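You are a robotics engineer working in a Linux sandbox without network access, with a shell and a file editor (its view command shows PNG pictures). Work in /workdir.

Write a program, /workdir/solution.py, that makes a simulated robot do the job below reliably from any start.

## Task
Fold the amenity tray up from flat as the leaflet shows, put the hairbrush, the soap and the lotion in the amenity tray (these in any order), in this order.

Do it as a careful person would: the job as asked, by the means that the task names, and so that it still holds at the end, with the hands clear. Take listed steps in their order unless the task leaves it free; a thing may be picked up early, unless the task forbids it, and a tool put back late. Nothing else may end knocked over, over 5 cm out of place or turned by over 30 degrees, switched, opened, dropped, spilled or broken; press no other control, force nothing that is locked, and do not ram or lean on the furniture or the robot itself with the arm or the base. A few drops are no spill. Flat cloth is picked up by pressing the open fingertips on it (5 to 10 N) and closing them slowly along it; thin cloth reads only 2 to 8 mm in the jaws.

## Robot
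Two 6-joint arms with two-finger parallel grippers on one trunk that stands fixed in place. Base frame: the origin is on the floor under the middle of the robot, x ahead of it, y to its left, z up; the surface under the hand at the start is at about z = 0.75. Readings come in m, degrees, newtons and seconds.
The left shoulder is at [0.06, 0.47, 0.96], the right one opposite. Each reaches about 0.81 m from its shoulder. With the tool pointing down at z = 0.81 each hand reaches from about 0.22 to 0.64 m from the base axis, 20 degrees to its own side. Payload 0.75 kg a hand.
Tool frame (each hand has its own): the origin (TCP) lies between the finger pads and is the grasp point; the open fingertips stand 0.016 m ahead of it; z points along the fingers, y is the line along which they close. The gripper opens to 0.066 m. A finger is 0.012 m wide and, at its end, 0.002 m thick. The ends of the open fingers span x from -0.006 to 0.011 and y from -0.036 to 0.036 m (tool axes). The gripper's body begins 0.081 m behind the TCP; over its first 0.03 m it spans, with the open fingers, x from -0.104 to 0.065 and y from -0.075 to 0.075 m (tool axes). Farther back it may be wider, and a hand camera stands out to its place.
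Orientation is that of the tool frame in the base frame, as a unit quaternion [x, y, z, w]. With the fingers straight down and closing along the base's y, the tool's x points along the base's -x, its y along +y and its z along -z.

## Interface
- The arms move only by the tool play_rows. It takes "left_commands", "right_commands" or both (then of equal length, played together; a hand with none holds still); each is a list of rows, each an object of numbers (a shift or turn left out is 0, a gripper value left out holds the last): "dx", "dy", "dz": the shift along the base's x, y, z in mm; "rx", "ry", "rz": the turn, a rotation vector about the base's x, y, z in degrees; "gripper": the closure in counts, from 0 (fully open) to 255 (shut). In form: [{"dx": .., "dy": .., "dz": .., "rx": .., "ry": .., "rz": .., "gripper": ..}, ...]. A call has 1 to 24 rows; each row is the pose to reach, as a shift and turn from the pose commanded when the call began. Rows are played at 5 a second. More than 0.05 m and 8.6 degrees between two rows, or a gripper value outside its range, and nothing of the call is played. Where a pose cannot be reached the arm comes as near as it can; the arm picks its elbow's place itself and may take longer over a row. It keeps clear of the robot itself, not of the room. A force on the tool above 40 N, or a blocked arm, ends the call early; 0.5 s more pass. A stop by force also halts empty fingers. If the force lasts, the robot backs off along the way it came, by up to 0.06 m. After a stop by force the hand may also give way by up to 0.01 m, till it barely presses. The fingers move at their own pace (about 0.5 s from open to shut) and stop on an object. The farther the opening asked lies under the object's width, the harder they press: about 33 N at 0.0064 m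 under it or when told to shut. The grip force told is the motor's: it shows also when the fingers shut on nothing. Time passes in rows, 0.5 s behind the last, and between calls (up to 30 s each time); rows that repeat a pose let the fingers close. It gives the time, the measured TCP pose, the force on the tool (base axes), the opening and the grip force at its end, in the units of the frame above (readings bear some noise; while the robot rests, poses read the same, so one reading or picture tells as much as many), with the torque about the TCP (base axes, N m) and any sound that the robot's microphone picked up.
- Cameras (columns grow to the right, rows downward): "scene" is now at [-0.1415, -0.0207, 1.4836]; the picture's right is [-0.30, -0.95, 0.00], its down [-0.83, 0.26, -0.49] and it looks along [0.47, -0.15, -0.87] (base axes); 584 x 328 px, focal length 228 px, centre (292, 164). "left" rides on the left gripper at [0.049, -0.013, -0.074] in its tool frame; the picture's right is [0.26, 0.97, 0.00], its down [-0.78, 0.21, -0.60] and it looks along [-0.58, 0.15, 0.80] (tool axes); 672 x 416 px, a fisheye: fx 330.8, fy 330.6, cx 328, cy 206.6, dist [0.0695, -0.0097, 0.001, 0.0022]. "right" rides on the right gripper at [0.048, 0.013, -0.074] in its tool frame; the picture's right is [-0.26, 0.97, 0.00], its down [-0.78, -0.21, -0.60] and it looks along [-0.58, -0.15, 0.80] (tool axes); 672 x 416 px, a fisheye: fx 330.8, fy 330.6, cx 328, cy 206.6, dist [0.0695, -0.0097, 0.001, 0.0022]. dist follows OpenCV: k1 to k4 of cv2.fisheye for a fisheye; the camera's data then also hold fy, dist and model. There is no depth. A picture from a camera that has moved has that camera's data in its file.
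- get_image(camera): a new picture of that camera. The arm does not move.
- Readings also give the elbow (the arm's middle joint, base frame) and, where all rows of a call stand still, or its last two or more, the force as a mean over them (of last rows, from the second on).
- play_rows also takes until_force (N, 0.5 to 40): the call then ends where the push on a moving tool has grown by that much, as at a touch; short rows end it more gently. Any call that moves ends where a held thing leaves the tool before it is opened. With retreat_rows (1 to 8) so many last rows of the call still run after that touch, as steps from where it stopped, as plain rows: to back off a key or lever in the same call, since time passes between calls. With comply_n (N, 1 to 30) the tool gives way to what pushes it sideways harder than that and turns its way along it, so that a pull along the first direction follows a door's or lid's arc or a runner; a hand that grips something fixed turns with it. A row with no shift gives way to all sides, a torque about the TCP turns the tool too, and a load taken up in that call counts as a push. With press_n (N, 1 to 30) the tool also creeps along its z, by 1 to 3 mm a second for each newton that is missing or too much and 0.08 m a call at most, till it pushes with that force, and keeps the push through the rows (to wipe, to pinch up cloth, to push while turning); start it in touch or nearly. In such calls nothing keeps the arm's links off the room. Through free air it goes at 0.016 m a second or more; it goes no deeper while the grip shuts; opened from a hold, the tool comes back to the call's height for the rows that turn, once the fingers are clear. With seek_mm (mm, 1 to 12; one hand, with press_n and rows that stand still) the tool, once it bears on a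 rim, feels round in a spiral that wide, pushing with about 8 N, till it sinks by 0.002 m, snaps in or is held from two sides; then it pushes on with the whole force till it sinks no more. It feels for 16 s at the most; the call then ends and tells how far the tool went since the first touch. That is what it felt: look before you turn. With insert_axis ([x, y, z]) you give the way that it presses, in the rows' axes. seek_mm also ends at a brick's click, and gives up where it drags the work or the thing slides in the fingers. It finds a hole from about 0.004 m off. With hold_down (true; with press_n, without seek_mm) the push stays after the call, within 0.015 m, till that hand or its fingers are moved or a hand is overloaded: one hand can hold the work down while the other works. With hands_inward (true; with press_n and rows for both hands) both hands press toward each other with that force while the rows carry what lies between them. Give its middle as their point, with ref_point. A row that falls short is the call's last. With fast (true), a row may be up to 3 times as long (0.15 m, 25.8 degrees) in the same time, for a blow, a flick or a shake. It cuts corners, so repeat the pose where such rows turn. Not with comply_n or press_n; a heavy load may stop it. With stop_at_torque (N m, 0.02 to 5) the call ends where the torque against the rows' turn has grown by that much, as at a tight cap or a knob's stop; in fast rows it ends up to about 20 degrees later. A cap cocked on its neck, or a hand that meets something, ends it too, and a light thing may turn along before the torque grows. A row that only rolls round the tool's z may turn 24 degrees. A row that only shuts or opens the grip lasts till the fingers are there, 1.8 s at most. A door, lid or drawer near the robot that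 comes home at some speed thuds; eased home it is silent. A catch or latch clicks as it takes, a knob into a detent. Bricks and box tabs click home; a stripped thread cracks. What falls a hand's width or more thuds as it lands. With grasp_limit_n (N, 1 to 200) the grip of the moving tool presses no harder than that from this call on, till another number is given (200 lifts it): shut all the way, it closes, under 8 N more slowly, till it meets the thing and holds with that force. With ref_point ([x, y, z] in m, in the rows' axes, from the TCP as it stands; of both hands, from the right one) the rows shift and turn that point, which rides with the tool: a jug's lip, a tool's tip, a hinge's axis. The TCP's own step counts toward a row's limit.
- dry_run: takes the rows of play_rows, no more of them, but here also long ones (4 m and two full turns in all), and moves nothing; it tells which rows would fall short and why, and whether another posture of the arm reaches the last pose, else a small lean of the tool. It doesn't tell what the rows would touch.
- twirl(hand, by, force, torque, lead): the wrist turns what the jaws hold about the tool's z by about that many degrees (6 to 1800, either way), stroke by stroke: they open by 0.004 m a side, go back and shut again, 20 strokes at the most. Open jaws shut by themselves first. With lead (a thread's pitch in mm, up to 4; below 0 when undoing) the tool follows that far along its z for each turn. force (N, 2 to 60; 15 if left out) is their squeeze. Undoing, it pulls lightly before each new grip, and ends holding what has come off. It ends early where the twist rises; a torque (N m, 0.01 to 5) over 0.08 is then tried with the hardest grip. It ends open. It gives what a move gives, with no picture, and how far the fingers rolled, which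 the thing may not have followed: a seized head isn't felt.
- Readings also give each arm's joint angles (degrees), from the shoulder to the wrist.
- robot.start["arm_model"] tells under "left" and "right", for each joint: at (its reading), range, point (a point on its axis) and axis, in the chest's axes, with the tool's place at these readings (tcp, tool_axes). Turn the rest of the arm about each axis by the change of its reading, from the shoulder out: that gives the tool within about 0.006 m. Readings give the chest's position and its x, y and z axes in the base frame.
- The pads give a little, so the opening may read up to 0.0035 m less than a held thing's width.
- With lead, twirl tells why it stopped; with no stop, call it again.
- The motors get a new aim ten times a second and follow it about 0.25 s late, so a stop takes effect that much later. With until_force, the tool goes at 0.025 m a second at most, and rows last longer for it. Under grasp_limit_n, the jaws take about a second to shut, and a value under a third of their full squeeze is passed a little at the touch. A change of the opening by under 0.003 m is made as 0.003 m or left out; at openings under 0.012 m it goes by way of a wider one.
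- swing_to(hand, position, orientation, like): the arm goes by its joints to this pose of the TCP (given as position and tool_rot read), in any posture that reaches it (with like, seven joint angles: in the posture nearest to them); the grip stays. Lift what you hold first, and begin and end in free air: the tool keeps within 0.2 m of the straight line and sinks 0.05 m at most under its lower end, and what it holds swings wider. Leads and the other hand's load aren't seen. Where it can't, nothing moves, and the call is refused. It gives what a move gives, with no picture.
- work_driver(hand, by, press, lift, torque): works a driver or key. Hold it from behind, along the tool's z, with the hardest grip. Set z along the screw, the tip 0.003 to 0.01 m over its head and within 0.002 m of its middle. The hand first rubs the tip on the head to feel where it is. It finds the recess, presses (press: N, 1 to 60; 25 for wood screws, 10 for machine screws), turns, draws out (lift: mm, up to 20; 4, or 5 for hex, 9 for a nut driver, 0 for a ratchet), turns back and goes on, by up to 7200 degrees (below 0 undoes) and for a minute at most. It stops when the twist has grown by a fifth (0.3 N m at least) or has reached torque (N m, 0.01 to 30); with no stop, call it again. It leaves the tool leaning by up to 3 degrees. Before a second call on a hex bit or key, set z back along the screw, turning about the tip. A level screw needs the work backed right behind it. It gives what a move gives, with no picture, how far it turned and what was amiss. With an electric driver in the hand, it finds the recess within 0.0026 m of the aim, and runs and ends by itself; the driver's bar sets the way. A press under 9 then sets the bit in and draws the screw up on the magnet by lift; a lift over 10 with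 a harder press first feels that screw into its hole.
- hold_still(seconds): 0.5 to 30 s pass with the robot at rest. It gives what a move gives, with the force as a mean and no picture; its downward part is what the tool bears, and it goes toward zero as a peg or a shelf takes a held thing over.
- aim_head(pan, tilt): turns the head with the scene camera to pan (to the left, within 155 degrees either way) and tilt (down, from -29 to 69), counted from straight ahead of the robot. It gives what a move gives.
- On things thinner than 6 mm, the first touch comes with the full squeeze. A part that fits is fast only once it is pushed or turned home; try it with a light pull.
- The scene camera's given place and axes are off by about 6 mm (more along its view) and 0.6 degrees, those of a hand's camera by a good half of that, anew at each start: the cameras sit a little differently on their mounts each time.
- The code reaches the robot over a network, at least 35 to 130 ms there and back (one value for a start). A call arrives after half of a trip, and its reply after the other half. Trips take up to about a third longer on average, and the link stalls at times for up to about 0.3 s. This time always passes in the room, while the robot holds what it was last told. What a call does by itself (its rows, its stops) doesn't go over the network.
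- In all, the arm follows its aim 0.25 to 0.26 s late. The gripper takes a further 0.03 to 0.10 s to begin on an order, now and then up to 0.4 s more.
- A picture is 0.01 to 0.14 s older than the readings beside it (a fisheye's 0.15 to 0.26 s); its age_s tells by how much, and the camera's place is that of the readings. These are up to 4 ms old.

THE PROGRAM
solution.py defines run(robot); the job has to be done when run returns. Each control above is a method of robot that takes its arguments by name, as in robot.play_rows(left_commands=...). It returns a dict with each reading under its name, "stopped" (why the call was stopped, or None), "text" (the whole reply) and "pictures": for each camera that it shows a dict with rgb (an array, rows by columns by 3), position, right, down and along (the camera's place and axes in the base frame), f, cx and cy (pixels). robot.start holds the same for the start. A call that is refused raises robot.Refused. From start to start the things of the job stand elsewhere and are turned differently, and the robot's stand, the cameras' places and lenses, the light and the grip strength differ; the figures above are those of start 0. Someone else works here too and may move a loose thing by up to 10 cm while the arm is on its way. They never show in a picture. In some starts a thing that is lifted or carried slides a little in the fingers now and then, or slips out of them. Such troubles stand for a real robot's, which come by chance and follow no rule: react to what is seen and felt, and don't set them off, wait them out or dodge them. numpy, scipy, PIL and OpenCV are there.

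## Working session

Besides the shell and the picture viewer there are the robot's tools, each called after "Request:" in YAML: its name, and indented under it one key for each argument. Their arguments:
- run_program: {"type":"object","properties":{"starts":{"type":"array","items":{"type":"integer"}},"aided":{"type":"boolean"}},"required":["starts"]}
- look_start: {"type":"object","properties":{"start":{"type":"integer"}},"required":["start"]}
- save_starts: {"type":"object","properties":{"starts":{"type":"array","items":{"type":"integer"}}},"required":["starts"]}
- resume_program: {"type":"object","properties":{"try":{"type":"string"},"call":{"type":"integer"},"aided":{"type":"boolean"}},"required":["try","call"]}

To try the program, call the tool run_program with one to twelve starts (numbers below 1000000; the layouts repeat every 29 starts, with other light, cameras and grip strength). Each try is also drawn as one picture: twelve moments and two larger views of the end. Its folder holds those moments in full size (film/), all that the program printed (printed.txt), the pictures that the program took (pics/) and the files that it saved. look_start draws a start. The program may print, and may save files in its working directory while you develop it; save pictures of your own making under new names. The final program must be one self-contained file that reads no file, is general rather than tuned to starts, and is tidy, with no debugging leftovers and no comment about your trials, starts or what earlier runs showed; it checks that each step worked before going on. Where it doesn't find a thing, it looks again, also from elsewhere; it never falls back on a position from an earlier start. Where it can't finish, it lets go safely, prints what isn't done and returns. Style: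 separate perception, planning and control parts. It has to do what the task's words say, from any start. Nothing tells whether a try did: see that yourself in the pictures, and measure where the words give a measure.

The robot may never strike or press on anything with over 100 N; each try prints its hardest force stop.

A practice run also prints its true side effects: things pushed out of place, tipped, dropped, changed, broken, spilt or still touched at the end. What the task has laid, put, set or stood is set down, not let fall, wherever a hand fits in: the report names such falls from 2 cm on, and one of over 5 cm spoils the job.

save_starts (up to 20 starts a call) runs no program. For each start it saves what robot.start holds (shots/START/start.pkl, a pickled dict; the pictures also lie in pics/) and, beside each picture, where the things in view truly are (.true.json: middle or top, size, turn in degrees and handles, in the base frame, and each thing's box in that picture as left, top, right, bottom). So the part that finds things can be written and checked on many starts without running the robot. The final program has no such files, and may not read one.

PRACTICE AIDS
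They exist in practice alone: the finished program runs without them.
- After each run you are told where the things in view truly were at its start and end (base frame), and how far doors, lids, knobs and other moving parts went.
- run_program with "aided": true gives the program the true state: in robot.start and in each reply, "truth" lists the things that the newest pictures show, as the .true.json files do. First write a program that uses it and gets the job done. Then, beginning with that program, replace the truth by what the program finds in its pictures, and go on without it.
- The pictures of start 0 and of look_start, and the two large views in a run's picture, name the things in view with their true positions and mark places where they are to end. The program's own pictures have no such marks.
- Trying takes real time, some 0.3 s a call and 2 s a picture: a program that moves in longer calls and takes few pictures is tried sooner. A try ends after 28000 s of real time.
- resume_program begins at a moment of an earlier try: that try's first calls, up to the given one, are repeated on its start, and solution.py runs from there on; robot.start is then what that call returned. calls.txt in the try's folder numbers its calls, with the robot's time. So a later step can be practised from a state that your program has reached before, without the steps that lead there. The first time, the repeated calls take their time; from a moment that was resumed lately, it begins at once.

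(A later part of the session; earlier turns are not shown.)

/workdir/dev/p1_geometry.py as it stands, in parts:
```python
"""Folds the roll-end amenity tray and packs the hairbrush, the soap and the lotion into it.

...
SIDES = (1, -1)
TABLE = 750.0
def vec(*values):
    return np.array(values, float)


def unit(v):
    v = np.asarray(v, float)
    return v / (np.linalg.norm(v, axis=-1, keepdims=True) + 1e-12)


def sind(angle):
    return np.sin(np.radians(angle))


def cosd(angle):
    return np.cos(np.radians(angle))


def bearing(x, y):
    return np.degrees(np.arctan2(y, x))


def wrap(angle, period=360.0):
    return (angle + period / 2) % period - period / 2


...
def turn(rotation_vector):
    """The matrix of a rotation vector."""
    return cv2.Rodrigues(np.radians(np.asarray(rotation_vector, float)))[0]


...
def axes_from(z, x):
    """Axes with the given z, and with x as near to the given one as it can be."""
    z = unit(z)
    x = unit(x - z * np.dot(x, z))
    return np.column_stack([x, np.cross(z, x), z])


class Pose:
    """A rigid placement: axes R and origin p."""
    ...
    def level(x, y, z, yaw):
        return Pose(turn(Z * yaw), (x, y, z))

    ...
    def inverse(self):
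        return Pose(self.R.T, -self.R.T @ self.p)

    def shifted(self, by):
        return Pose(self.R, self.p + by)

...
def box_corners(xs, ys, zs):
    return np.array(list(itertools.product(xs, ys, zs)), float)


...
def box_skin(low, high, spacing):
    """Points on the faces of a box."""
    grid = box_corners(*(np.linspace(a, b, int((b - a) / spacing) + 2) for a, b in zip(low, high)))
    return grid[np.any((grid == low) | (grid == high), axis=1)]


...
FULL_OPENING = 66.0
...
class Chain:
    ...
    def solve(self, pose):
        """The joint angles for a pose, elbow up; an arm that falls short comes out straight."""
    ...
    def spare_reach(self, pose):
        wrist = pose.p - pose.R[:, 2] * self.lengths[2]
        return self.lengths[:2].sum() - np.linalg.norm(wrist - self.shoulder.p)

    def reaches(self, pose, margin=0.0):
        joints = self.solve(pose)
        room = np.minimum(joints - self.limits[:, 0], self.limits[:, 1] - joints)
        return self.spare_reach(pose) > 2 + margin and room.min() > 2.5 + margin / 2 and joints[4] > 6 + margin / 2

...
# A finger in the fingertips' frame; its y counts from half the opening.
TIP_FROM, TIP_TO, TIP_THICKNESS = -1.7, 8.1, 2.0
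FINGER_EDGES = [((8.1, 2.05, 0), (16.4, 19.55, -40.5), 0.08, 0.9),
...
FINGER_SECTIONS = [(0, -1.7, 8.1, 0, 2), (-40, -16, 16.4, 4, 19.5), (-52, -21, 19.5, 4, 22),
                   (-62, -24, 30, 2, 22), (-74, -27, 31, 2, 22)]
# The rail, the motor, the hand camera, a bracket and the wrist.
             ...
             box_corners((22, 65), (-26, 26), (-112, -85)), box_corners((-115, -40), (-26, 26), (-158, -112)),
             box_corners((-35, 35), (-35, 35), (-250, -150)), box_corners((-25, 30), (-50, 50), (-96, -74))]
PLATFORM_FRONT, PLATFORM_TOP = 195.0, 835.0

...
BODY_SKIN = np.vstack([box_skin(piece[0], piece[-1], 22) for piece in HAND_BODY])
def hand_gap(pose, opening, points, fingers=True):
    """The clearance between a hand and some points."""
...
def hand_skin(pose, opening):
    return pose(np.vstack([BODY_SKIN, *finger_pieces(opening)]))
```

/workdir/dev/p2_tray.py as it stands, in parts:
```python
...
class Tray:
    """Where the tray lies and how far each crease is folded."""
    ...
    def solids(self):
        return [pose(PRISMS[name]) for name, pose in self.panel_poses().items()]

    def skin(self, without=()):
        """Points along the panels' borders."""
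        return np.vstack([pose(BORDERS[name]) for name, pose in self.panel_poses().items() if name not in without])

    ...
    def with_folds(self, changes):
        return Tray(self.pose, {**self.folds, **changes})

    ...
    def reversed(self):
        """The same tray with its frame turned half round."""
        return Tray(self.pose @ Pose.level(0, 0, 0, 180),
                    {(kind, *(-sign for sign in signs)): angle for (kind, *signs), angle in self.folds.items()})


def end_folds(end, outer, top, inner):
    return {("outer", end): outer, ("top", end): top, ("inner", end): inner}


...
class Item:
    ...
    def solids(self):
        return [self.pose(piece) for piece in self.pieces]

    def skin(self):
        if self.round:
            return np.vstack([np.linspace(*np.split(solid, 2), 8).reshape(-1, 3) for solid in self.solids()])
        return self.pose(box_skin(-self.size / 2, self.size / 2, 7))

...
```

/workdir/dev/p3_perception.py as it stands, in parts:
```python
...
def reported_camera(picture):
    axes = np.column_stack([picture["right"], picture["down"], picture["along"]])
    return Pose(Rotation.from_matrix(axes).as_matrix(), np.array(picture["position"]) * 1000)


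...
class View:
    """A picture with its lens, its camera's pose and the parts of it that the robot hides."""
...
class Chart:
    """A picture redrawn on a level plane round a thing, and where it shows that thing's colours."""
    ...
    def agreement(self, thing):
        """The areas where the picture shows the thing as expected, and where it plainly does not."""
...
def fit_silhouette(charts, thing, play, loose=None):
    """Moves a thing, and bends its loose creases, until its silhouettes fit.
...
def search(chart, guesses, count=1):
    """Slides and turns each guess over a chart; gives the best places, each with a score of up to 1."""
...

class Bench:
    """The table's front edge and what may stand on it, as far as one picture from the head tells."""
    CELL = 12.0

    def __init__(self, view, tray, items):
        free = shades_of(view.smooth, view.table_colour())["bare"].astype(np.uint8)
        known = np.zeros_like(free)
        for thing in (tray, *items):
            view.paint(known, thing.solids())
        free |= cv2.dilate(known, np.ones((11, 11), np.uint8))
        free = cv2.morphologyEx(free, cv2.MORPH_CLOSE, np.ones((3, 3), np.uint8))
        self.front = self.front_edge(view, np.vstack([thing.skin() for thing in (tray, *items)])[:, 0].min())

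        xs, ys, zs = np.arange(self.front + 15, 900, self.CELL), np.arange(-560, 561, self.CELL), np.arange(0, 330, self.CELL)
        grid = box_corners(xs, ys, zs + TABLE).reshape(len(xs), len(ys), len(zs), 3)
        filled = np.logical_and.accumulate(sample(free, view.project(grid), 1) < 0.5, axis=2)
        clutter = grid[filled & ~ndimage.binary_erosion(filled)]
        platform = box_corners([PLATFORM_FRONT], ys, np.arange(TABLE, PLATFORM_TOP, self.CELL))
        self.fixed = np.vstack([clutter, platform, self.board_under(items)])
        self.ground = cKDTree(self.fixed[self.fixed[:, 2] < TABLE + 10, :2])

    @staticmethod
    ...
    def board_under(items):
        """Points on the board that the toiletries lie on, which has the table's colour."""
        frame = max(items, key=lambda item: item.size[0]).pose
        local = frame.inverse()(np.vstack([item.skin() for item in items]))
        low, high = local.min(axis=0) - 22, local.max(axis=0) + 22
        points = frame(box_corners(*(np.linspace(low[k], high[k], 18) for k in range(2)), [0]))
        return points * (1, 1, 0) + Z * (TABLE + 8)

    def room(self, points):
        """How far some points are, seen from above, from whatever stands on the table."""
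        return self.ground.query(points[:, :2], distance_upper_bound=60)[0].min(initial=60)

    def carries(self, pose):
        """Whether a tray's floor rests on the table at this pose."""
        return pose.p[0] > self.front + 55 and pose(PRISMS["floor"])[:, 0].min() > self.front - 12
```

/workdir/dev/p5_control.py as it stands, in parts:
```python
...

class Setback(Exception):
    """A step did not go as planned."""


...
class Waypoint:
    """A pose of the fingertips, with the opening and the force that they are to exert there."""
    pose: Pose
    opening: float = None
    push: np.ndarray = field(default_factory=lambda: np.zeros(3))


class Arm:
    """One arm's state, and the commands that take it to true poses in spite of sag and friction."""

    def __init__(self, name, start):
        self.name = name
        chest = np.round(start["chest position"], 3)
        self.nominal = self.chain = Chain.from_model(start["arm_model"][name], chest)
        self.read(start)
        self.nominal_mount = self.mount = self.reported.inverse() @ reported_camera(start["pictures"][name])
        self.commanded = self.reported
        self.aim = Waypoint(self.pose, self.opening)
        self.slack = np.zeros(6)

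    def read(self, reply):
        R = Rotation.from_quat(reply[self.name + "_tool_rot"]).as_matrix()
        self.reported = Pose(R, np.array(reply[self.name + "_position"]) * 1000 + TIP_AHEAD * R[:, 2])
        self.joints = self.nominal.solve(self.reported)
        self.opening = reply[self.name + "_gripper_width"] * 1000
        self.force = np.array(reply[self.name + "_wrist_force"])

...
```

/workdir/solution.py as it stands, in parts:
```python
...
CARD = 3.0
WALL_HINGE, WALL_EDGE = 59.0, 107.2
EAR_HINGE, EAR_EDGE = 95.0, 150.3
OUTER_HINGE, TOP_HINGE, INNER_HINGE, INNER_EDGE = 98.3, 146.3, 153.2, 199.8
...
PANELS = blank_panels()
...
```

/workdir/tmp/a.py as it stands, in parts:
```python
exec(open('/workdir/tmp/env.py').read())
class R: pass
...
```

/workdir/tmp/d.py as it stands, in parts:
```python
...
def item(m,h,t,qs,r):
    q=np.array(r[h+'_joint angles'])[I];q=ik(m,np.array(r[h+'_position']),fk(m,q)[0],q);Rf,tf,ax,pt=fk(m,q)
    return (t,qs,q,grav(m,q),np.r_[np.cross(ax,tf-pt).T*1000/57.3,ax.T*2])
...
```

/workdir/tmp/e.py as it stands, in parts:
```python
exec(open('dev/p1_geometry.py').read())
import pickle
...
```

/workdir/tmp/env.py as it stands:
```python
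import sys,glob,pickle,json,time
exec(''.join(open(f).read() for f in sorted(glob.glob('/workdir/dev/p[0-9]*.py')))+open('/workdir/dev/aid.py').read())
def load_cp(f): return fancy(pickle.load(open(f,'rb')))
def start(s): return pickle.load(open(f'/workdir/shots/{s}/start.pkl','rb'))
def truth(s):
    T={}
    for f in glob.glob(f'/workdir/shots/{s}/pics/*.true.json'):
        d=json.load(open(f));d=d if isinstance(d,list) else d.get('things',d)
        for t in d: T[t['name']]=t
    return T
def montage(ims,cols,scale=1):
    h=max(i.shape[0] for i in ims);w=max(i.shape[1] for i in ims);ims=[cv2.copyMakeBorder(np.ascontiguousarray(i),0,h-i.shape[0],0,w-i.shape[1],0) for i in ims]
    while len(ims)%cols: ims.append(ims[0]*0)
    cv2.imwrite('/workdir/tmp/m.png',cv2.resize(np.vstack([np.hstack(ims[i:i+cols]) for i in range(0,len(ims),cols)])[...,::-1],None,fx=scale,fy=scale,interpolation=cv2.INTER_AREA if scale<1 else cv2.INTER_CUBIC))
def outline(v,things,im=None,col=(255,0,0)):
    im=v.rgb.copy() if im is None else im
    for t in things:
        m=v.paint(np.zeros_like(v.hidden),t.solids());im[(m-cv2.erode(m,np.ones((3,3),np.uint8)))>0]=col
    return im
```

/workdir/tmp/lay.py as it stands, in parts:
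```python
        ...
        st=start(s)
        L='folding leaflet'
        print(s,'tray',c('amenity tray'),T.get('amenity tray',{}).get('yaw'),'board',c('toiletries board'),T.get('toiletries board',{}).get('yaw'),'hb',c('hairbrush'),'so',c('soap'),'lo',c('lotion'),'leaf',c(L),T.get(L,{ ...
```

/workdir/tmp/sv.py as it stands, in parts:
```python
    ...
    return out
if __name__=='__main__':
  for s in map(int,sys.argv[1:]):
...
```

View /workdir/tmp/m.png

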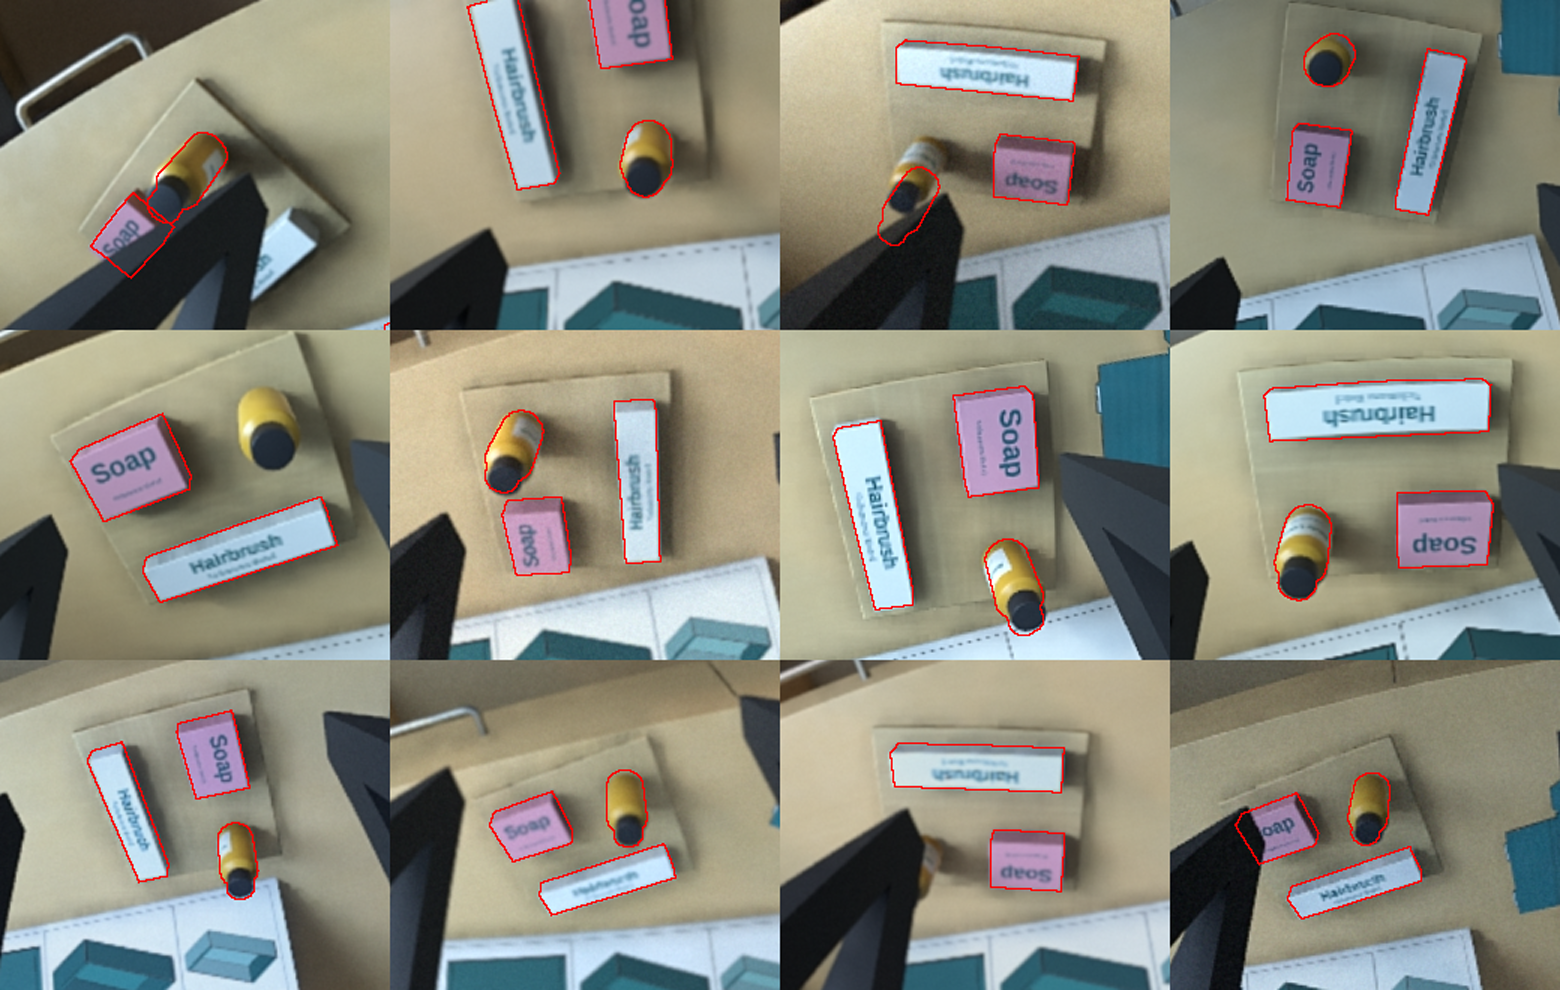

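```bash
cd /workdir
python3 - <<'E'
s=open('dev/p1_geometry.py').read()
s=s.replace(", box_corners((-25, 30), (-50, 50), (-96, -74))]","]").replace("(-62, -24, 30, 2, 22), (-74, -27, 31, 2, 22)]","(-62, -24, 30, 2, 22), (-74, -27, 31, 2, 22), (-96, -22, 22, 2, 22)]")
s=s.replace("PLATFORM_FRONT, PLATFORM_TOP = 195.0, 835.0","PLATFORM_FRONT, PLATFORM_TOP = 200.0, 835.0")
s=s.replace("TIP_FROM, TIP_TO, TIP_THICKNESS = -1.7, 8.1, 2.0","TIP_MIDDLE = 3.2")
open('dev/p1_geometry.py','w').write(s)
s=open('dev/p3_perception.py').read()
a=s.index("    def room(self, points):")
s=s[:a]+'''    def carries(self, pose):
        """Whether a tray's floor rests on the table at this pose."""
        return pose.p[0] > self.front + 55 and pose(PRISMS["floor"])[:, 0].min() > self.front - 12

'''
s=s.replace("        self.ground = cKDTree(self.fixed[self.fixed[:, 2] < TABLE + 10, :2])\n","")
s=s.replace("class Bench:",'''def disagreement(charts, thing):
    """The share of a thing's silhouettes that the pictures contradict; 1 where they hardly show it."""
    right, wrong = np.sum([chart.agreement(thing) for chart in charts], axis=0)
    return min(1.0, wrong / right) if right > 0.15 * thing.radius ** 2 else 1.0


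def best_fit(views, guesses, play, loose=None, cell=None):
    """Fits each guess to the pictures; gives the best one and its disagreement."""
    fits = []
    for guess in guesses:
        charts = [Chart(view, guess, guess.radius + 45, cell or 0.5 + guess.radius / 500) for view in views]
        fit = fit_silhouette(charts, guess, play, loose)
        fits.append((fit, disagreement(charts, fit)))
    return min(fits, key=lambda pair: pair[1])


def candidates(view, guesses, reach, count=1):
    """Places within some reach of the guesses where a picture may show the thing, the likeliest first."""
    first = guesses[0]
    cell = float(np.clip(reach / 120, 2, 4) if first.radius < 100 else 4)
    found = search(Chart(view, first, first.radius + reach, cell), guesses, count)
    return [search(Chart(view, thing, thing.radius + 70, 1.5 + thing.radius / 140), [thing])[0] for _, thing in found]


class Bench:''')
open('dev/p3_perception.py','w').write(s)
E
cat > dev/p4_planning.py <<'E'

# ======================================================================================
# Planning
# ======================================================================================

class Setback(Exception):
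    """A step did not go as planned, or cannot be planned."""


@dataclass
class Waypoint:
    """A pose of the fingertips, with the opening and the force that they are to exert there."""
    pose: Pose
    opening: float = None
    push: np.ndarray = field(default_factory=lambda: np.zeros(3))

    def raised(self, by):
        return Waypoint(self.pose.shifted(Z * by), self.opening)


def placed(frame, waypoints):
    return [Waypoint(frame @ w.pose, w.opening, frame.R @ w.push) for w in waypoints]


def tool_at(point, z, x):
    """The pose that has the middle between the fingertips at a point."""
    R = axes_from(z, x)
    return Pose(R, point - R[:, 0] * TIP_MIDDLE)


def leaning(toward, angle):
    """Where the fingers point when the hand leans toward a side."""
    return -Z * cosd(angle) - toward * sind(angle)


def heading(angle):
    return vec(cosd(angle), sind(angle), 0)


def reachable(chain, waypoints, margin=8.0):
    """Whether an arm can pass through the waypoints without unwinding its wrist."""
    if not all(chain.reaches(w.pose, margin) for w in waypoints):
        return False
    return np.abs(np.diff([chain.solve(w.pose) for w in waypoints], axis=0)).max(initial=0) < 150


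def clearance(waypoints, points, fingers=True):
    return min(hand_gap(w.pose, w.opening, points, fingers) for w in waypoints)


def first(options, failure):
    for option in options:
        return option
    raise Setback(failure)


class Scene:
    """What is known of the table and the things on it."""

    def __init__(self, bench, tray, items):
        self.bench, self.tray, self.items = bench, tray, {item.name: item for item in items}

    def surroundings(self, without=()):
        """Points on everything but the tray."""
        return np.vstack([self.bench.fixed, *(item.skin() for name, item in self.items.items() if name not in without)])

    def everything(self, without=()):
        return np.vstack([self.surroundings(without), self.tray.skin()])

    def room_gauge(self):
        """Gives a function that tells how much room the tray would have on the table at some poses."""
        points = self.surroundings([item.name for item in self.items.values() if holds(self.tray, item)])
        tree = cKDTree(points[points[:, 2] < TABLE + 30, :2])
        outline = self.tray.at(Pose()).skin()[::2]
        return lambda *poses: min(tree.query(pose(outline)[:, :2], distance_upper_bound=40)[0].min(initial=40)
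                                  for pose in poses)


def holds(tray, item):
    """Whether an item lies within the walls of the folded tray and low in it."""
    local = tray.pose.inverse()(np.vstack(item.solids()))
    return np.all(np.abs(local[:, :2]) < (EAR_HINGE, WALL_HINGE + 5)) and local[:, 2].min() < 12


# ---- Free flight and looking ----------------------------------------------------------

def rest_pose(chain):
    return Pose(axes_from(-Z, -X), (270, chain.shoulder.p[1], TABLE + 260))


def plan_flight(chain, start, goal, opening, obstacles):
    """Waypoints through free air: straight if that is clear, else higher or nearer to the shoulder."""
    def room(poses):
        return min(min(hand_gap(pose, opening, obstacles), hand_skin(pose, opening)[:, 2].min() - TABLE) for pose in poses)

    def withdrawn(pose, up, back):
        return pose.shifted(Z * up + back * unit((chain.shoulder.p - pose.p) * (1, 1, 0)))

    needed = min(12.0, room([start, goal]) - 1)
    routes = [[]] + [[withdrawn(start, up, back), withdrawn(goal, up, back)]
                     for back in (0, 50, 110) for up in (30, 70, 120)] + [[withdrawn(start, 90, 50), rest_pose(chain)]]
    best = None
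    for route in routes:
        stops = [start, *route, goal]
        poses = [pose for a, b in zip(stops, stops[1:]) for pose in chain.way(a, b)]
        if all(chain.reaches(pose) for pose in poses):
            gap = room(poses)
            if gap >= needed:
                return [Waypoint(pose, opening) for pose in poses]
            best = max(best or (gap, poses), (gap, poses), key=lambda pair: pair[0])
    if best is None or best[0] < min(3.0, needed - 3):
        raise Setback("there is no clear way for the hand")
    return [Waypoint(pose, opening) for pose in best[1]]


def viewpoint(chain, mount, target, distance, roll, obstacles, side=0.0, lean=5.0):
    """A pose from which a hand's camera sees the target ahead of its open fingers; None if there is none.

    The hand leans toward its shoulder as far as it has to, and by side to the left of that.
    """
    inward = unit((chain.shoulder.p - target) * (1, 1, 0))
    sight = unit(vec(-0.56, -0.1 * np.sign(mount.p[1]), 0.82))
    for farther, angle in itertools.product((0, 50, 110), np.arange(lean, 62, 6)):
        z = turn(inward * side) @ leaning(inward, angle)
        R = axes_from(z, turn(Z * roll) @ inward)
        pose = Pose(R, target - R @ (sight * (distance + farther) + mount.p))
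        steep = -(R @ sight)[2] > 0.55
        if (steep and pose.p[2] > TABLE + 85 and chain.reaches(pose, 14)
                and hand_gap(pose, FULL_OPENING, obstacles) > 22):
            return pose
    return None


def viewpoints(chain, mount, target, distance, obstacles, wishes, count):
    """The first of the wished views (roll, side, lean) that can be had."""
    poses = (viewpoint(chain, mount, target, distance, roll, obstacles, side, lean) for roll, side, lean in wishes)
    return list(itertools.islice((pose for pose in poses if pose is not None), count))


CALIBRATION_VIEWS = [(0, 0, -20), (-55, 15, 5), (-110, 0, 20), (0, 25, 5), (55, -15, 5), (110, 0, 20), (0, -25, 5),
                     (-140, 10, 30), (140, -10, 30), (-30, -10, 0), (30, 10, 0), (-80, -15, 10), (80, 15, 10)]
PAIR_VIEWS = [(-40, 0, -13), (40, 0, -13), (0, 20, -13), (0, -20, -13), (-90, 0, 0), (90, 0, 0), (-140, 0, 20), (140, 0, 20)]


# ---- Raising a panel from the table with one hand --------------------------------------

@dataclass
class Jaw:
    """The fingers set across a crease: one is anchored behind it, the other works the panel beyond it.

    The frame lies under the crease, with y toward the panel. The hand tilts about the anchored fingertip.
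    """
    frame: Pose
    flip: int
    width: float

    def at(self, anchor, tilt, span, opening=None, press=0.0, lift=0.0):
        middle = vec(0, -anchor, CARD + lift) + vec(0, cosd(tilt), sind(tilt)) * span / 2
        return Waypoint(self.frame @ tool_at(middle, leaning(-Y, tilt), self.flip * X),
                        span if opening is None else max(0.0, opening), -press * Z)

    def anchor(self, angle):
        """How far behind the crease the one finger can stand while the other clears the panel's edge."""
        return min(40.0, FULL_OPENING - 3.2 - self.width * cosd(angle) - CARD / 2 * sind(angle))

    def span(self, anchor, tilt, angle):
        """The opening at which the working finger touches the panel."""
        face = (np.linspace(0, self.width, 200)[:, None] * vec(cosd(angle), sind(angle))
                + CARD / 2 * vec(sind(angle), -cosd(angle) - 1) + (anchor, 0))
        depth = face @ vec(-sind(tilt), cosd(tilt))
        return (face @ vec(cosd(tilt), sind(tilt)) - 0.1 * depth)[depth >= min(0, depth.max())].max()

    def profile(self, anchor, angle, tilt, most, goal):
        """Pairs of the panel's angle and the hand's tilt: the edge is levered up till the jaws can close on it."""
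        pairs = [(angle, tilt)]
        depth = self.width * sind(angle - tilt) - anchor * sind(tilt)
        while angle - tilt < 38 and tilt < most:
            tilt = min(tilt + 2.5, most)
            angle = tilt + np.degrees(np.arcsin((depth + anchor * sind(tilt)) / self.width))
            pairs.append((angle, tilt))
        if angle - tilt >= 36:
            most = max(tilt, min(most, 42))
            top = goal if anchor > 32 else min(134, most + 84 + max(0, anchor - 18))
            pairs += [(a, min(most, tilt + 0.7 * (a - angle))) for a in np.linspace(angle, top, int((top - angle) / 3.5) + 2)[1:]]
        return pairs

    def stroke(self, anchor, profile, squeeze):
        """Waypoints along a profile; the anchored finger presses hardest where it would slip most easily."""
        return [self.at(anchor, tilt, span, span - max(squeeze, np.interp(angle, (110, 145), (3.5, 9))),
                        np.interp(angle, (20, 45, 60, 115, 145), (28, 24, 21, 21, 32)))
                for angle, tilt in profile for span in [self.span(anchor, tilt, angle) - 0.5]]

    def release(self, anchor, tilt, span):
        spans = np.linspace(span, FULL_OPENING, int((FULL_OPENING - span) / 7) + 2)[1:]
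        return [self.at(anchor, tilt, span + 1, press=14), self.at(anchor, tilt, min(span + 4, FULL_OPENING), press=6),
                *(self.at(anchor, tilt, s, lift=1.5) for s in spans), self.at(anchor, 0, FULL_OPENING, lift=3)]


HOVER = 75.0


def wall_jaw(tray, side, station, flip):
    return Jaw(tray.pose @ Pose.level(station, side * WALL_HINGE, 0, 90 - 90 * side), flip, WALL_WIDTH)


def flap_jaw(tray):
    return Jaw(tray.pose @ Pose.level(TOP_HINGE, 0, 0, -90), -1, FLAP_WIDTH)


def wall_station(chain, tray, side, surroundings, margin=8.0):
    """Where along a long wall, and which way round, the hand can make all its strokes; None if nowhere."""
    options = []
    for station, flip in itertools.product((0, 30, -30, 60, -60), SIDES):
        jaw = wall_jaw(tray, side, station, flip)
        keys = [jaw.at(15, -3, 66, lift=HOVER), jaw.at(15, -3, 66), jaw.at(15, 46, 58), jaw.at(40, 42, 18), jaw.at(40, 0, 66)]
        if reachable(chain, keys, margin) and clearance(keys, surroundings) > 12 + margin / 2:
            options.append((abs(station) + abs(chain.solve(keys[0].pose)[5]) / 10, station, flip))
    return min(options)[1:] if options else None


def wall_profile(jaw, tray, side, anchor, tilt, goal):
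    """The farthest stroke that keeps the hand's body off the other long wall."""
    other = tray.skin(without=[name for name in PANELS if name != ("wall", -side)])
    for most in (46, 42, 38, 35, 32, 29):
        profile = jaw.profile(anchor, tray.folds["wall", side], tilt, most, goal)
        if clearance(jaw.stroke(anchor, profile, 0), other, fingers=False) > 1.5:
            break
    return profile


def plan_drag(chain, scene):
    """The hand's place on the flat blank and the shortest shift after which both long walls can be raised."""
    tray, room, surroundings = scene.tray, scene.room_gauge(), scene.surroundings()
    needed = min(14.0, room(tray.pose) - 1)
    shifts = sorted(box_corners(np.arange(-160, 161, 20), np.arange(-160, 261, 20), [0]), key=np.linalg.norm)
    inward = unit((chain.shoulder.p - tray.pose.p) * (1, 1, 0))

    def options():
        for shift in shifts[1:]:
            goal = tray.at(tray.pose.shifted(shift))
            if not scene.bench.carries(goal.pose) or room(*(tray.pose.shifted(shift * k / 4) for k in range(1, 5))) < needed:
                continue
            if all(wall_station(chain, goal, side, surroundings, 22) for side in SIDES):
                for lean in (0, 12, 24, 36):
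                    press = Waypoint(tool_at(tray.pose.p + Z * CARD, leaning(inward, lean), inward), 60.0)
                    keys = [press.raised(HOVER), press, Waypoint(press.pose.shifted(shift), 60.0)]
                    if reachable(chain, keys, 20) and clearance(keys, surroundings) > 12:
                        yield press, shift

    return first(options(), "the blank cannot be brought within reach")


# ---- Closing the end at the tray's +x; all waypoints are in the tray's frame -------------

def ear_grip(side, angle, opening=0.0):
    up, inward = vec(0, side * cosd(89), sind(89)), vec(0, -side * sind(89), cosd(89))
    along = X * cosd(angle) + inward * sind(angle)
    return Waypoint(tool_at(vec(EAR_HINGE, side * WALL_HINGE, CARD / 2) + 22 * up + 28 * along, -up, -side * along), opening)


def ear_swing(side, start, end):
    return [ear_grip(side, angle) for angle in np.linspace(start, end, int(abs(end - start) / 5.5) + 2)[1:]]


def astride(x, z, lean, span, squeeze=0.0, push=(0, 0), outer=False):
    """Both fingers in the tray's middle plane; x and z are those of the inner fingertip, or of the outer one."""
    middle = vec(x, 0, z) + vec(cosd(lean), 0, -sind(lean)) * (-span if outer else span) / 2
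    return Waypoint(tool_at(middle, leaning(X, lean), Y), max(0.0, span - squeeze), vec(push[0], 0, push[1]))


def raising_pass():
    """The outer finger slides under the end's flap, stands it up and breaks the crease at its top."""
    def finger(x, z, lean, push=(0, 0)):
        return astride(x, z, lean, 50, push=push, outer=True)

    approach = [finger(215, 75, 55), finger(215, 10, 55)]
    slide = [finger(212, 2.5, 55), finger(190, 2.5, 55)]
    lift = [finger(OUTER_HINGE + r * cosd(a), 1.5 + r * sind(a), lean, (-1.5 * sind(a), 1.5 * cosd(a)))
            for a, r, lean in ((12, 88, 55), (28, 78, 52), (45, 71, 48), (65, 68, 42), (88, 68, 36))]
    bend = [finger(OUTER_HINGE - 19.3 * sind(a), 49.5 + 19.3 * cosd(a), 32, (-7 * cosd(a), -7 * sind(a)))
            for a in (15, 35, 55, 75, 95)]
    leave = [finger(86, 64, 32), finger(105, 72, 35), finger(135, 66, 40), finger(160, 55, 40),
             finger(200, 70, 40), finger(200, 110, 40)]
    return approach, slide, lift, bend, leave


def rolling_pass():
    """The fingers stand astride the end wall; the inner one rolls the flap over and pinches it home."""
    approach = [astride(150, 115, 30, 46), astride(150, 84, 30, 46)]
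    roll = [astride(122, 78, 30, 46), astride(84, 72, 30, 48, 0, (-2, 0)), astride(57, 57, 28, 49, 0, (-2, -2)),
            astride(55, 38, 20, 48, 0, (0, -3)), astride(60, 23, 10, 41, 1, (0, -3)), astride(68, 14, 3, 32, 1.5, (0, -1))]
    pinch = [astride(73, 11.5, 0, 27, 2), astride(75, 11.5, 0, 25, 5, (0, 1)), astride(78, 12, 0, 22, 8, (0, 2)),
             astride(83, 12, 0, 17, 9, (0, 2)), astride(88, 12, 0, 12, 12, (0, 2))]
    return approach, roll, pinch


def seating_grip(lean=0.0, opening=0.0, press=0.0):
    return Waypoint(tool_at(vec(94.5, 0, 12), leaning(X, lean), Y), opening, -press * Z)


def ridge_press(height=RIM_HEIGHT, press=0.0):
    return Waypoint(tool_at(vec(93, 0, height), -Z, -X), 56.0, -press * Z)


def end_routines():
    """Key waypoints of each unbroken stretch of work on an end."""
    jaw = flap_jaw(Tray(Pose()))
    return [[jaw.at(10, -2, 66, lift=HOVER), jaw.at(10, -2, 66), jaw.at(10, 31, 62)],
            *([ear_grip(side, -45, 66).raised(HOVER), *(ear_grip(side, a) for a in (-45, 0, 45, 95, 125, 150))] for side in SIDES),
            sum(raising_pass(), [])[::2], sum(rolling_pass(), []) + [seating_grip(-10), seating_grip().raised(HOVER)],
            [ridge_press(), ridge_press().raised(50)]]


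END_ROUTINES = end_routines()


def holding_poses(tray):
    """Where the shut fingers of the other hand can press the floor down meanwhile, the most upright first."""
    worker = np.vstack([hand_skin(w.pose, w.opening) for routine in END_ROUTINES for w in routine])
    worker, card = worker[worker[:, 0] < 60], tray.at(Pose()).skin(without=["floor"])
    found = []
    for lean, toward, x, y, roll in itertools.product(range(10, 46, 5), (180, 160, 140, 120, 200), (-48, -36, -24),
                                                      (0, -22), (90, -90, 0, 180, 45, -45)):
        hold = Waypoint(tool_at(vec(x, y, CARD), leaning(heading(toward), lean), heading(toward + roll)), 0.0)
        if (hold.pose(BODY_SKIN)[:, 2].min() > 12 and hand_gap(hold.pose, 0, card) > 3.5
                and hand_gap(hold.pose, 0, worker) > 10):
            found.append(hold)
    return found


def plan_hold(chain, frame, holds, surroundings, margin=20.0):
    for hold in holds:
        pose = frame @ hold.pose
        if chain.spare_reach(pose) > margin:
            keys = [Waypoint(pose, 0.0), Waypoint(pose.shifted(-pose.R[:, 2] * 40 + Z * 50), 0.0)]
            if reachable(chain, keys, margin / 2) and clearance(keys, surroundings) > 10:
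                return keys
    return None


def workable(worker, holder, frame, holds, surroundings, margin):
    routines = [placed(frame, routine) for routine in END_ROUTINES]
    return (all(reachable(worker, routine, margin) for routine in routines)
            and plan_hold(holder, frame, holds, surroundings, 10 + margin) is not None
            and all(clearance(routine, surroundings) > 4 + margin / 2 for routine in routines))


def work_poses(worker, holder, scene):
    """Poses of the tray at which its +x end can be closed, the best first."""
    room, surroundings, holds = scene.room_gauge(), scene.surroundings(), holding_poses(scene.tray)
    grid = box_corners(np.arange(345, 540, 15), np.arange(45, 345, 15), (45, 60, 75, 90, 105))
    for x, y, yaw in sorted(grid, key=lambda pose: np.linalg.norm((pose - (400, 130, 85)) * (1, 0.7, 1.5))):
        frame = Pose.level(x, y, TABLE, yaw)
        if (scene.bench.carries(frame.shifted(-X * 10)) and room(frame) > 16
                and workable(worker, holder, frame, holds, surroundings, 16)):
            yield frame


# ---- Carrying the tray by a long wall ----------------------------------------------------

def carrying_grips():
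    return [Waypoint(tool_at(vec(station, side * WALL_HINGE, 26), leaning(X, lean), flip * X), 0.0)
            for station, lean in ((0, 0), (40, 0), (-40, 0), (35, 22), (-35, -22))
            for side, flip in itertools.product(SIDES, SIDES)]


def plan_carry(chain, scene, goals):
    """A grip in the tray's frame and the tray's poses on a clear way to one of the goals."""
    start, room, surroundings = scene.tray.pose, scene.room_gauge(), scene.surroundings()
    needed = min(12.0, room(start) - 2)
    spots = box_corners(np.arange(380, 521, 35), np.arange(100, 381, 40), [TABLE])

    def way(goal, spot, swing):
        def slide(a, b, yaw):
            return [Pose.level(*p, yaw) for p in np.linspace(a, b, int(np.linalg.norm(b - a) / 20) + 2)[1:]]

        turning = [Pose.level(*spot, start.yaw + a) for a in np.linspace(0, swing, int(abs(swing) / 5) + 2)[1:]]
        return [start, *slide(start.p, spot, start.yaw), *turning, *slide(spot, goal.p, goal.yaw)]

    def options():
        for goal in goals:
            swing = wrap(goal.yaw - start.yaw)
            swings = [swing] + [swing - 360 * np.sign(swing)] * (abs(swing) > 110)
            detours = sorted([goal.p, start.p, *spots], key=lambda p: np.linalg.norm(p - start.p) + np.linalg.norm(p - goal.p))
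            for spot, swing in itertools.product(detours[:24], swings):
                poses = way(goal, spot, swing)
                if room(*poses[::2]) < needed:
                    continue
                for grip in carrying_grips():
                    keys = [Waypoint(pose @ grip.pose, 30.0) for pose in [*poses[::4], goal]]
                    keys = [keys[0].raised(HOVER), *keys, keys[-1].raised(HOVER)]
                    if reachable(chain, keys) and clearance(keys, surroundings) > 10:
                        yield grip, poses

    return first(options(), "there is no clear way for the tray")

E
cat > tmp/pl.py <<'E'
exec(open('/workdir/tmp/env.py').read())
def scene_of(s):
    st=start(s);T=truth(s);L,R=Arm('left',st),Arm('right',st)
    import os
    f=f'/workdir/runs/055_start{s}/views.pkl'
    tray=Tray(Pose.level(*np.array(T['amenity tray']['centre'][:2])*1000,TABLE,T['amenity tray']['yaw']))
    items=[it.at(Pose.level(*np.array(T[it.name]['centre'])*1000,T[it.name]['yaw'])) for it in ITEMS]
    p=st['pictures']['scene'];v=View(p,reported_camera(p));b=Bench(v,tray,items)
    x0=b.front if b.front>240 else 205
    lf=T.get('folding leaflet');lx,ly=(lf['centre'][0]*1000-96,lf['centre'][1]*1000+215) if lf else (x0+235,-10 if T['soap']['centre'][1]>-0.25 else -90)
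    b.fixed=np.vstack([box_skin(vec(lx,ly-430,750),vec(lx+200,ly,1020),14),box_skin(vec(x0+400,130,750),vec(x0+560,460,880),14),box_corners([PLATFORM_FRONT],np.arange(-560,561,12),np.arange(TABLE,PLATFORM_TOP,12)),Bench.board_under(items)])
    return L,R,Scene(b,tray,items)
f=lambda p:'(%.0f %.0f %.0f)'%(p.p[0],p.p[1],p.yaw)
if __name__=='__main__':
  for s in map(int,sys.argv[1:]):
    L,R,sc=scene_of(s);t0=time.time();txt=f'{s} x0 {sc.bench.front:.0f} {f(sc.tray.pose)}'
    try:
        st=[wall_station(L.chain,sc.tray,k,sc.surroundings()) for k in SIDES]
        if not all(st):
            pr,sh=plan_drag(L.chain,sc);txt+=f' drag {sh[:2]}';sc.tray=sc.tray.at(sc.tray.pose.shifted(sh))
        else: txt+=f' st {st}'
        sc.tray=sc.tray.with_folds({('wall',k):89 for k in SIDES})
        for end in (0,1):
            if end==0 and abs(wrap(sc.tray.pose.yaw-80))>90: sc.tray=sc.tray.reversed()
            g,path=plan_carry(L.chain,sc,work_poses(L.chain,R.chain,sc));sc.tray=sc.tray.at(path[-1]);H=holding_poses(sc.tray);h=plan_hold(R.chain,path[-1],H,sc.surroundings())[0].pose;hl=path[-1].inverse()@h
            txt+=f' | {f(path[-1])} n{len(path)} gx{g.pose.p[0]:.0f} H{len(H)} lean {np.degrees(np.arccos(-h.R[2,2])):.0f} at {hl.p[:2]} to {bearing(-hl.R[0,2],-hl.R[1,2]):.0f}'
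            sc.tray=sc.tray.with_folds({**end_folds(1,90,90,90),('ear',1,1):90,('ear',1,-1):90}).reversed()
    except Setback as e: txt+=' FAIL '+str(e)
    print(txt,'%.0fs'%(time.time()-t0),flush=True)
E
python3 - <<'E'
s=open('/workdir/dev/p5_control.py').read()
a=s.index("class Setback");b=s.index("class Arm:")
open('/workdir/dev/p5_control.py','w').write(s[:a]+s[b:])
E
timeout 500 python3 tmp/pl.py 22 0 4 8 13 21
```

```text
Traceback (most recent call last):
  File "/workdir/tmp/pl.py", line 25, in <module>
    g,path=plan_carry(L.chain,sc,work_poses(L.chain,R.chain,sc));sc.tray=sc.tray.at(path[-1]);H=holding_poses(sc.tray);h=plan_hold(R.chain,path[-1],H,sc.surroundings())[0].pose;hl=path[-1].inverse()@h
           ~~~~~~~~~~^^^^^^^^^^^^^^^^^^^^^^^^^^^^^^^^^^^^^^^^^^^
  File "<string>", line 1259, in plan_carry
  File "<string>", line 916, in first
  File "<string>", line 1247, in options
TypeError: can't multiply sequence by non-int of type 'numpy.bool'
```

```bash
cd /workdir; sed -i 's/swings = \[swing\] + \[swing - 360 \* np.sign(swing)\] \* (abs(swing) > 110)/swings = [swing, swing - 360 * np.sign(swing)] if abs(swing) > 110 else [swing]/' dev/p4_planning.py; timeout 550 python3 tmp/pl.py 22 0 4 8 13 21
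```

```text
22 x0 216 (337 13 85) drag [ 60. 160.] | (375 135 75) n8 gx-3 H37 lean 30 at [-46.2   2.4] to 180 FAIL there is no clear way for the tray 4s
0 x0 292 (470 234 -136) drag [-40.  20.] | (405 135 75) n16 gx-3 H37 lean 30 at [-46.2   2.4] to 180 FAIL there is no clear way for the tray 4s
4 x0 230 (341 205 -141) st [(-60, 1), (0, 1)] | (375 135 75) n14 gx-3 H37 lean 30 at [-46.2   2.4] to 180 FAIL there is no clear way for the tray 4s
8 x0 211 (350 288 -91) drag [40.  0.] | (345 210 75) n10 gx-3 H37 lean 35 at [-50.6   0. ] to 180 FAIL there is no clear way for the tray 4s
13 x0 335 (521 185 14) drag [-60.  40.] | (420 180 75) n19 gx-3 H37 lean 40 at [-48.    3.2] to 180 FAIL there is no clear way for the tray 3s
21 x0 330 (550 228 22) drag [-60.  40.] FAIL there is no clear way for the tray 2s
```

```bash
cd /workdir; cat > tmp/a.py <<'E'
exec(open('/workdir/tmp/env.py').read())
for k,r in enumerate(END_ROUTINES):
    W=np.vstack([hand_skin(w.pose,w.opening) for w in r]);W=W[W[:,0]<20];print(k,len(W),*( (W.min(0),W.max(0)) if len(W) else ()))
t1=Tray(Pose()).with_folds({('wall',k):89 for k in SIDES});t2=t1.with_folds({**end_folds(-1,90,90,90),('ear',-1,1):90,('ear',-1,-1):90})
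worker=np.vstack([hand_skin(w.pose,w.opening) for r in END_ROUTINES for w in r]);worker=worker[worker[:,0]<60]
for tray in(t1,t2):
  card=tray.skin(without=['floor']);print()
  for toward in(200,180,160,140,120,100):
    row=[]
    for lean in range(10,51,5):
        best=max((min(hand_gap(p,0,card)+3,hand_gap(p,0,worker)-3,p(BODY_SKIN)[:,2].min()-5),x,y,roll) for x in(-55,-45,-35,-25,-15) for y in(-30,-15,0,15) for roll in(0,45,90,135,180,-45,-90,-135) for p in[tool_at(vec(x,y,CARD),leaning(heading(toward),lean),heading(toward+roll))])
        row.append('%d:%.0f(%d %d %d)'%(lean,*best))
    print(toward,' '.join(row))
E
python3 tmp/a.py
```

```text
0 15 [  4.1 -38.2 198.1] [ 19.1  31.8 224.2]
1 92 [-44.6 -63.4 118.8] [ 19.1 100.7 183.6]
2 55 [   4.2 -107.5  108.9] [ 19.  -15.9 257.3]
3 0
4 105 [ -1.5 -38.2  93.3] [ 19.9  31.8 252.1]
5 0

200 10:2(-55 -30 180) 15:6(-55 15 180) 20:6(-55 -15 135) 25:9(-55 -15 135) 30:16(-55 0 135) 35:18(-55 15 180) 40:14(-55 15 -135) 45:11(-55 15 -135) 50:5(-55 15 0)
180 10:4(-55 -15 -135) 15:6(-55 -15 -135) 20:8(-55 0 135) 25:14(-55 0 135) 30:18(-55 0 135) 35:20(-55 0 180) 40:15(-55 15 90) 45:12(-55 15 90) 50:5(-45 -30 0)
160 10:2(-55 15 180) 15:7(-55 -15 -135) 20:10(-55 15 135) 25:10(-55 15 -45) 30:15(-55 0 -135) 35:14(-55 0 180) 40:14(-55 -30 90) 45:12(-55 -30 90) 50:5(-55 -30 0)
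140 10:2(-55 15 180) 15:7(-55 -30 -135) 20:6(-55 -30 -135) 25:8(-55 15 -135) 30:8(-55 0 -135) 35:11(-55 0 -135) 40:8(-55 -30 180) 45:6(-55 -30 135) 50:3(-55 -30 0)
120 10:-1(-55 15 -90) 15:5(-55 15 -135) 20:6(-55 0 -135) 25:6(-55 -15 180) 30:7(-55 -15 -135) 35:7(-45 -15 -135) 40:6(-55 -15 -135) 45:1(-55 -15 -135) 50:0(-55 15 45)
100 10:-7(-55 15 -135) 15:-2(-55 15 -90) 20:1(-55 15 -135) 25:2(-55 15 -135) 30:2(-55 -15 180) 35:6(-55 -15 180) 40:3(-55 -30 -135) 45:2(-25 15 -90) 50:-1(-15 15 -90)

200 10:2(-55 -30 180) 15:1(-55 -30 180) 20:2(-35 0 135) 25:3(-35 0 180) 30:3(-25 0 180) 35:2(-25 -15 -135) 40:3(-15 -15 -135) 45:-1(-15 -15 -135) 50:-1(-45 0 90)
180 10:3(-55 -30 180) 15:4(-45 15 180) 20:5(-35 -15 -135) 25:4(-25 -15 -135) 30:3(-15 -15 -135) 35:4(-15 15 135) 40:4(-15 0 180) 45:1(-15 -30 -90) 50:-0(-45 -30 90)
160 10:2(-55 -15 -135) 15:3(-45 -30 -135) 20:2(-45 15 135) 25:4(-35 15 135) 30:5(-25 15 135) 35:5(-15 0 -135) 40:3(-15 0 135) 45:-1(-15 15 135) 50:-1(-45 0 -90)
140 10:2(-55 15 180) 15:2(-55 -30 -135) 20:4(-45 -30 -135) 25:2(-35 15 -135) 30:3(-25 15 -135) 35:3(-35 0 135) 40:4(-15 0 -135) 45:-0(-15 0 -135) 50:-1(-55 0 -45)
120 10:-1(-55 15 -90) 15:5(-55 15 -135) 20:4(-55 -15 -135) 25:2(-45 0 -135) 30:5(-45 0 -135) 35:5(-35 -30 180) 40:3(-35 -15 -135) 45:0(-35 15 -45) 50:-1(-15 15 -90)
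100 10:-7(-55 15 -135) 15:-2(-55 15 -90) 20:1(-55 15 -135) 25:2(-55 15 -135) 30:2(-55 -15 180) 35:6(-55 -15 180) 40:2(-55 -30 180) 45:2(-25 15 -90) 50:-1(-15 15 -90)
```

```bash
cd /workdir; python3 - <<'E'
s=open('dev/p4_planning.py').read()
s=s.replace('''    return Waypoint(tool_at(vec(EAR_HINGE, side * WALL_HINGE, CARD / 2) + 22 * up + 28 * along, -up, -side * along), opening)
''','''    point = vec(EAR_HINGE, side * WALL_HINGE, CARD / 2) + 22 * up + 31 * along
    return Waypoint(tool_at(point, side * along * sind(10) - up * cosd(10), -side * along), opening)
''')
s=s.replace('''itertools.product(range(10, 46, 5), (180, 160, 140, 120, 200), (-48, -36, -24),
                                                      (0, -22), (90, -90, 0, 180, 45, -45)):''','''itertools.product(range(15, 46, 5), (180, 160, 140, 120, 200), (-46, -36, -26, -16),
                                                      (0, -20), range(0, 360, 45)):''')
s=s.replace("hand_gap(hold.pose, 0, card) > 3.5","hand_gap(hold.pose, 0, card) > 2.5").replace("hand_gap(hold.pose, 0, worker) > 10","hand_gap(hold.pose, 0, worker) > 8")
open('dev/p4_planning.py','w').write(s)
E
timeout 550 python3 tmp/pl.py 22 0 4 8 13 21 14 25
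```

```text
22 x0 216 (337 13 85) drag [ 60. 160.] | (375 135 75) n8 gx-3 H251 lean 20 at [-48.1 -17.7] to 180 | (375 135 75) n40 gx3 H3 lean 35 at [-26.    3.2] to 180 3s
0 x0 292 (470 234 -136) drag [-40.  20.] | (405 135 75) n16 gx-3 H251 lean 20 at [-48.7  -1.5] to 160 | (405 135 75) n44 gx-3 H3 lean 35 at [-26.    3.2] to 180 3s
4 x0 230 (341 205 -141) st [(-60, 1), (0, 1)] | (375 135 75) n14 gx-3 H251 lean 20 at [-48.7  -1.5] to 160 | (375 135 75) n48 gx3 H3 lean 35 at [-26.    3.2] to 180 2s
8 x0 211 (350 288 -91) drag [40.  0.] | (345 210 75) n10 gx-3 H251 lean 35 at [-48.6   0. ] to 180 | (375 135 75) n45 gx3 H3 lean 35 at [-26.    3.2] to 180 3s
13 x0 335 (521 185 14) drag [-60.  40.] | (420 180 75) n19 gx-3 H251 lean 40 at [-46.    3.2] to 180 | (420 135 75) n42 gx-3 H3 lean 35 at [-26.    3.2] to 180 2s
21 x0 330 (550 228 22) drag [-60.  40.] FAIL there is no clear way for the tray 2s
14 x0 381 (557 207 -120) drag [-80. 160.] FAIL there is no clear way for the tray 2s
25 x0 318 (543 230 -110) drag [-120.   20.] | (405 180 75) n8 gx-3 H251 lean 35 at [-47.7   2.5] to 180 | (405 135 75) n46 gx3 H3 lean 35 at [-26.    3.2] to 180 3s
```

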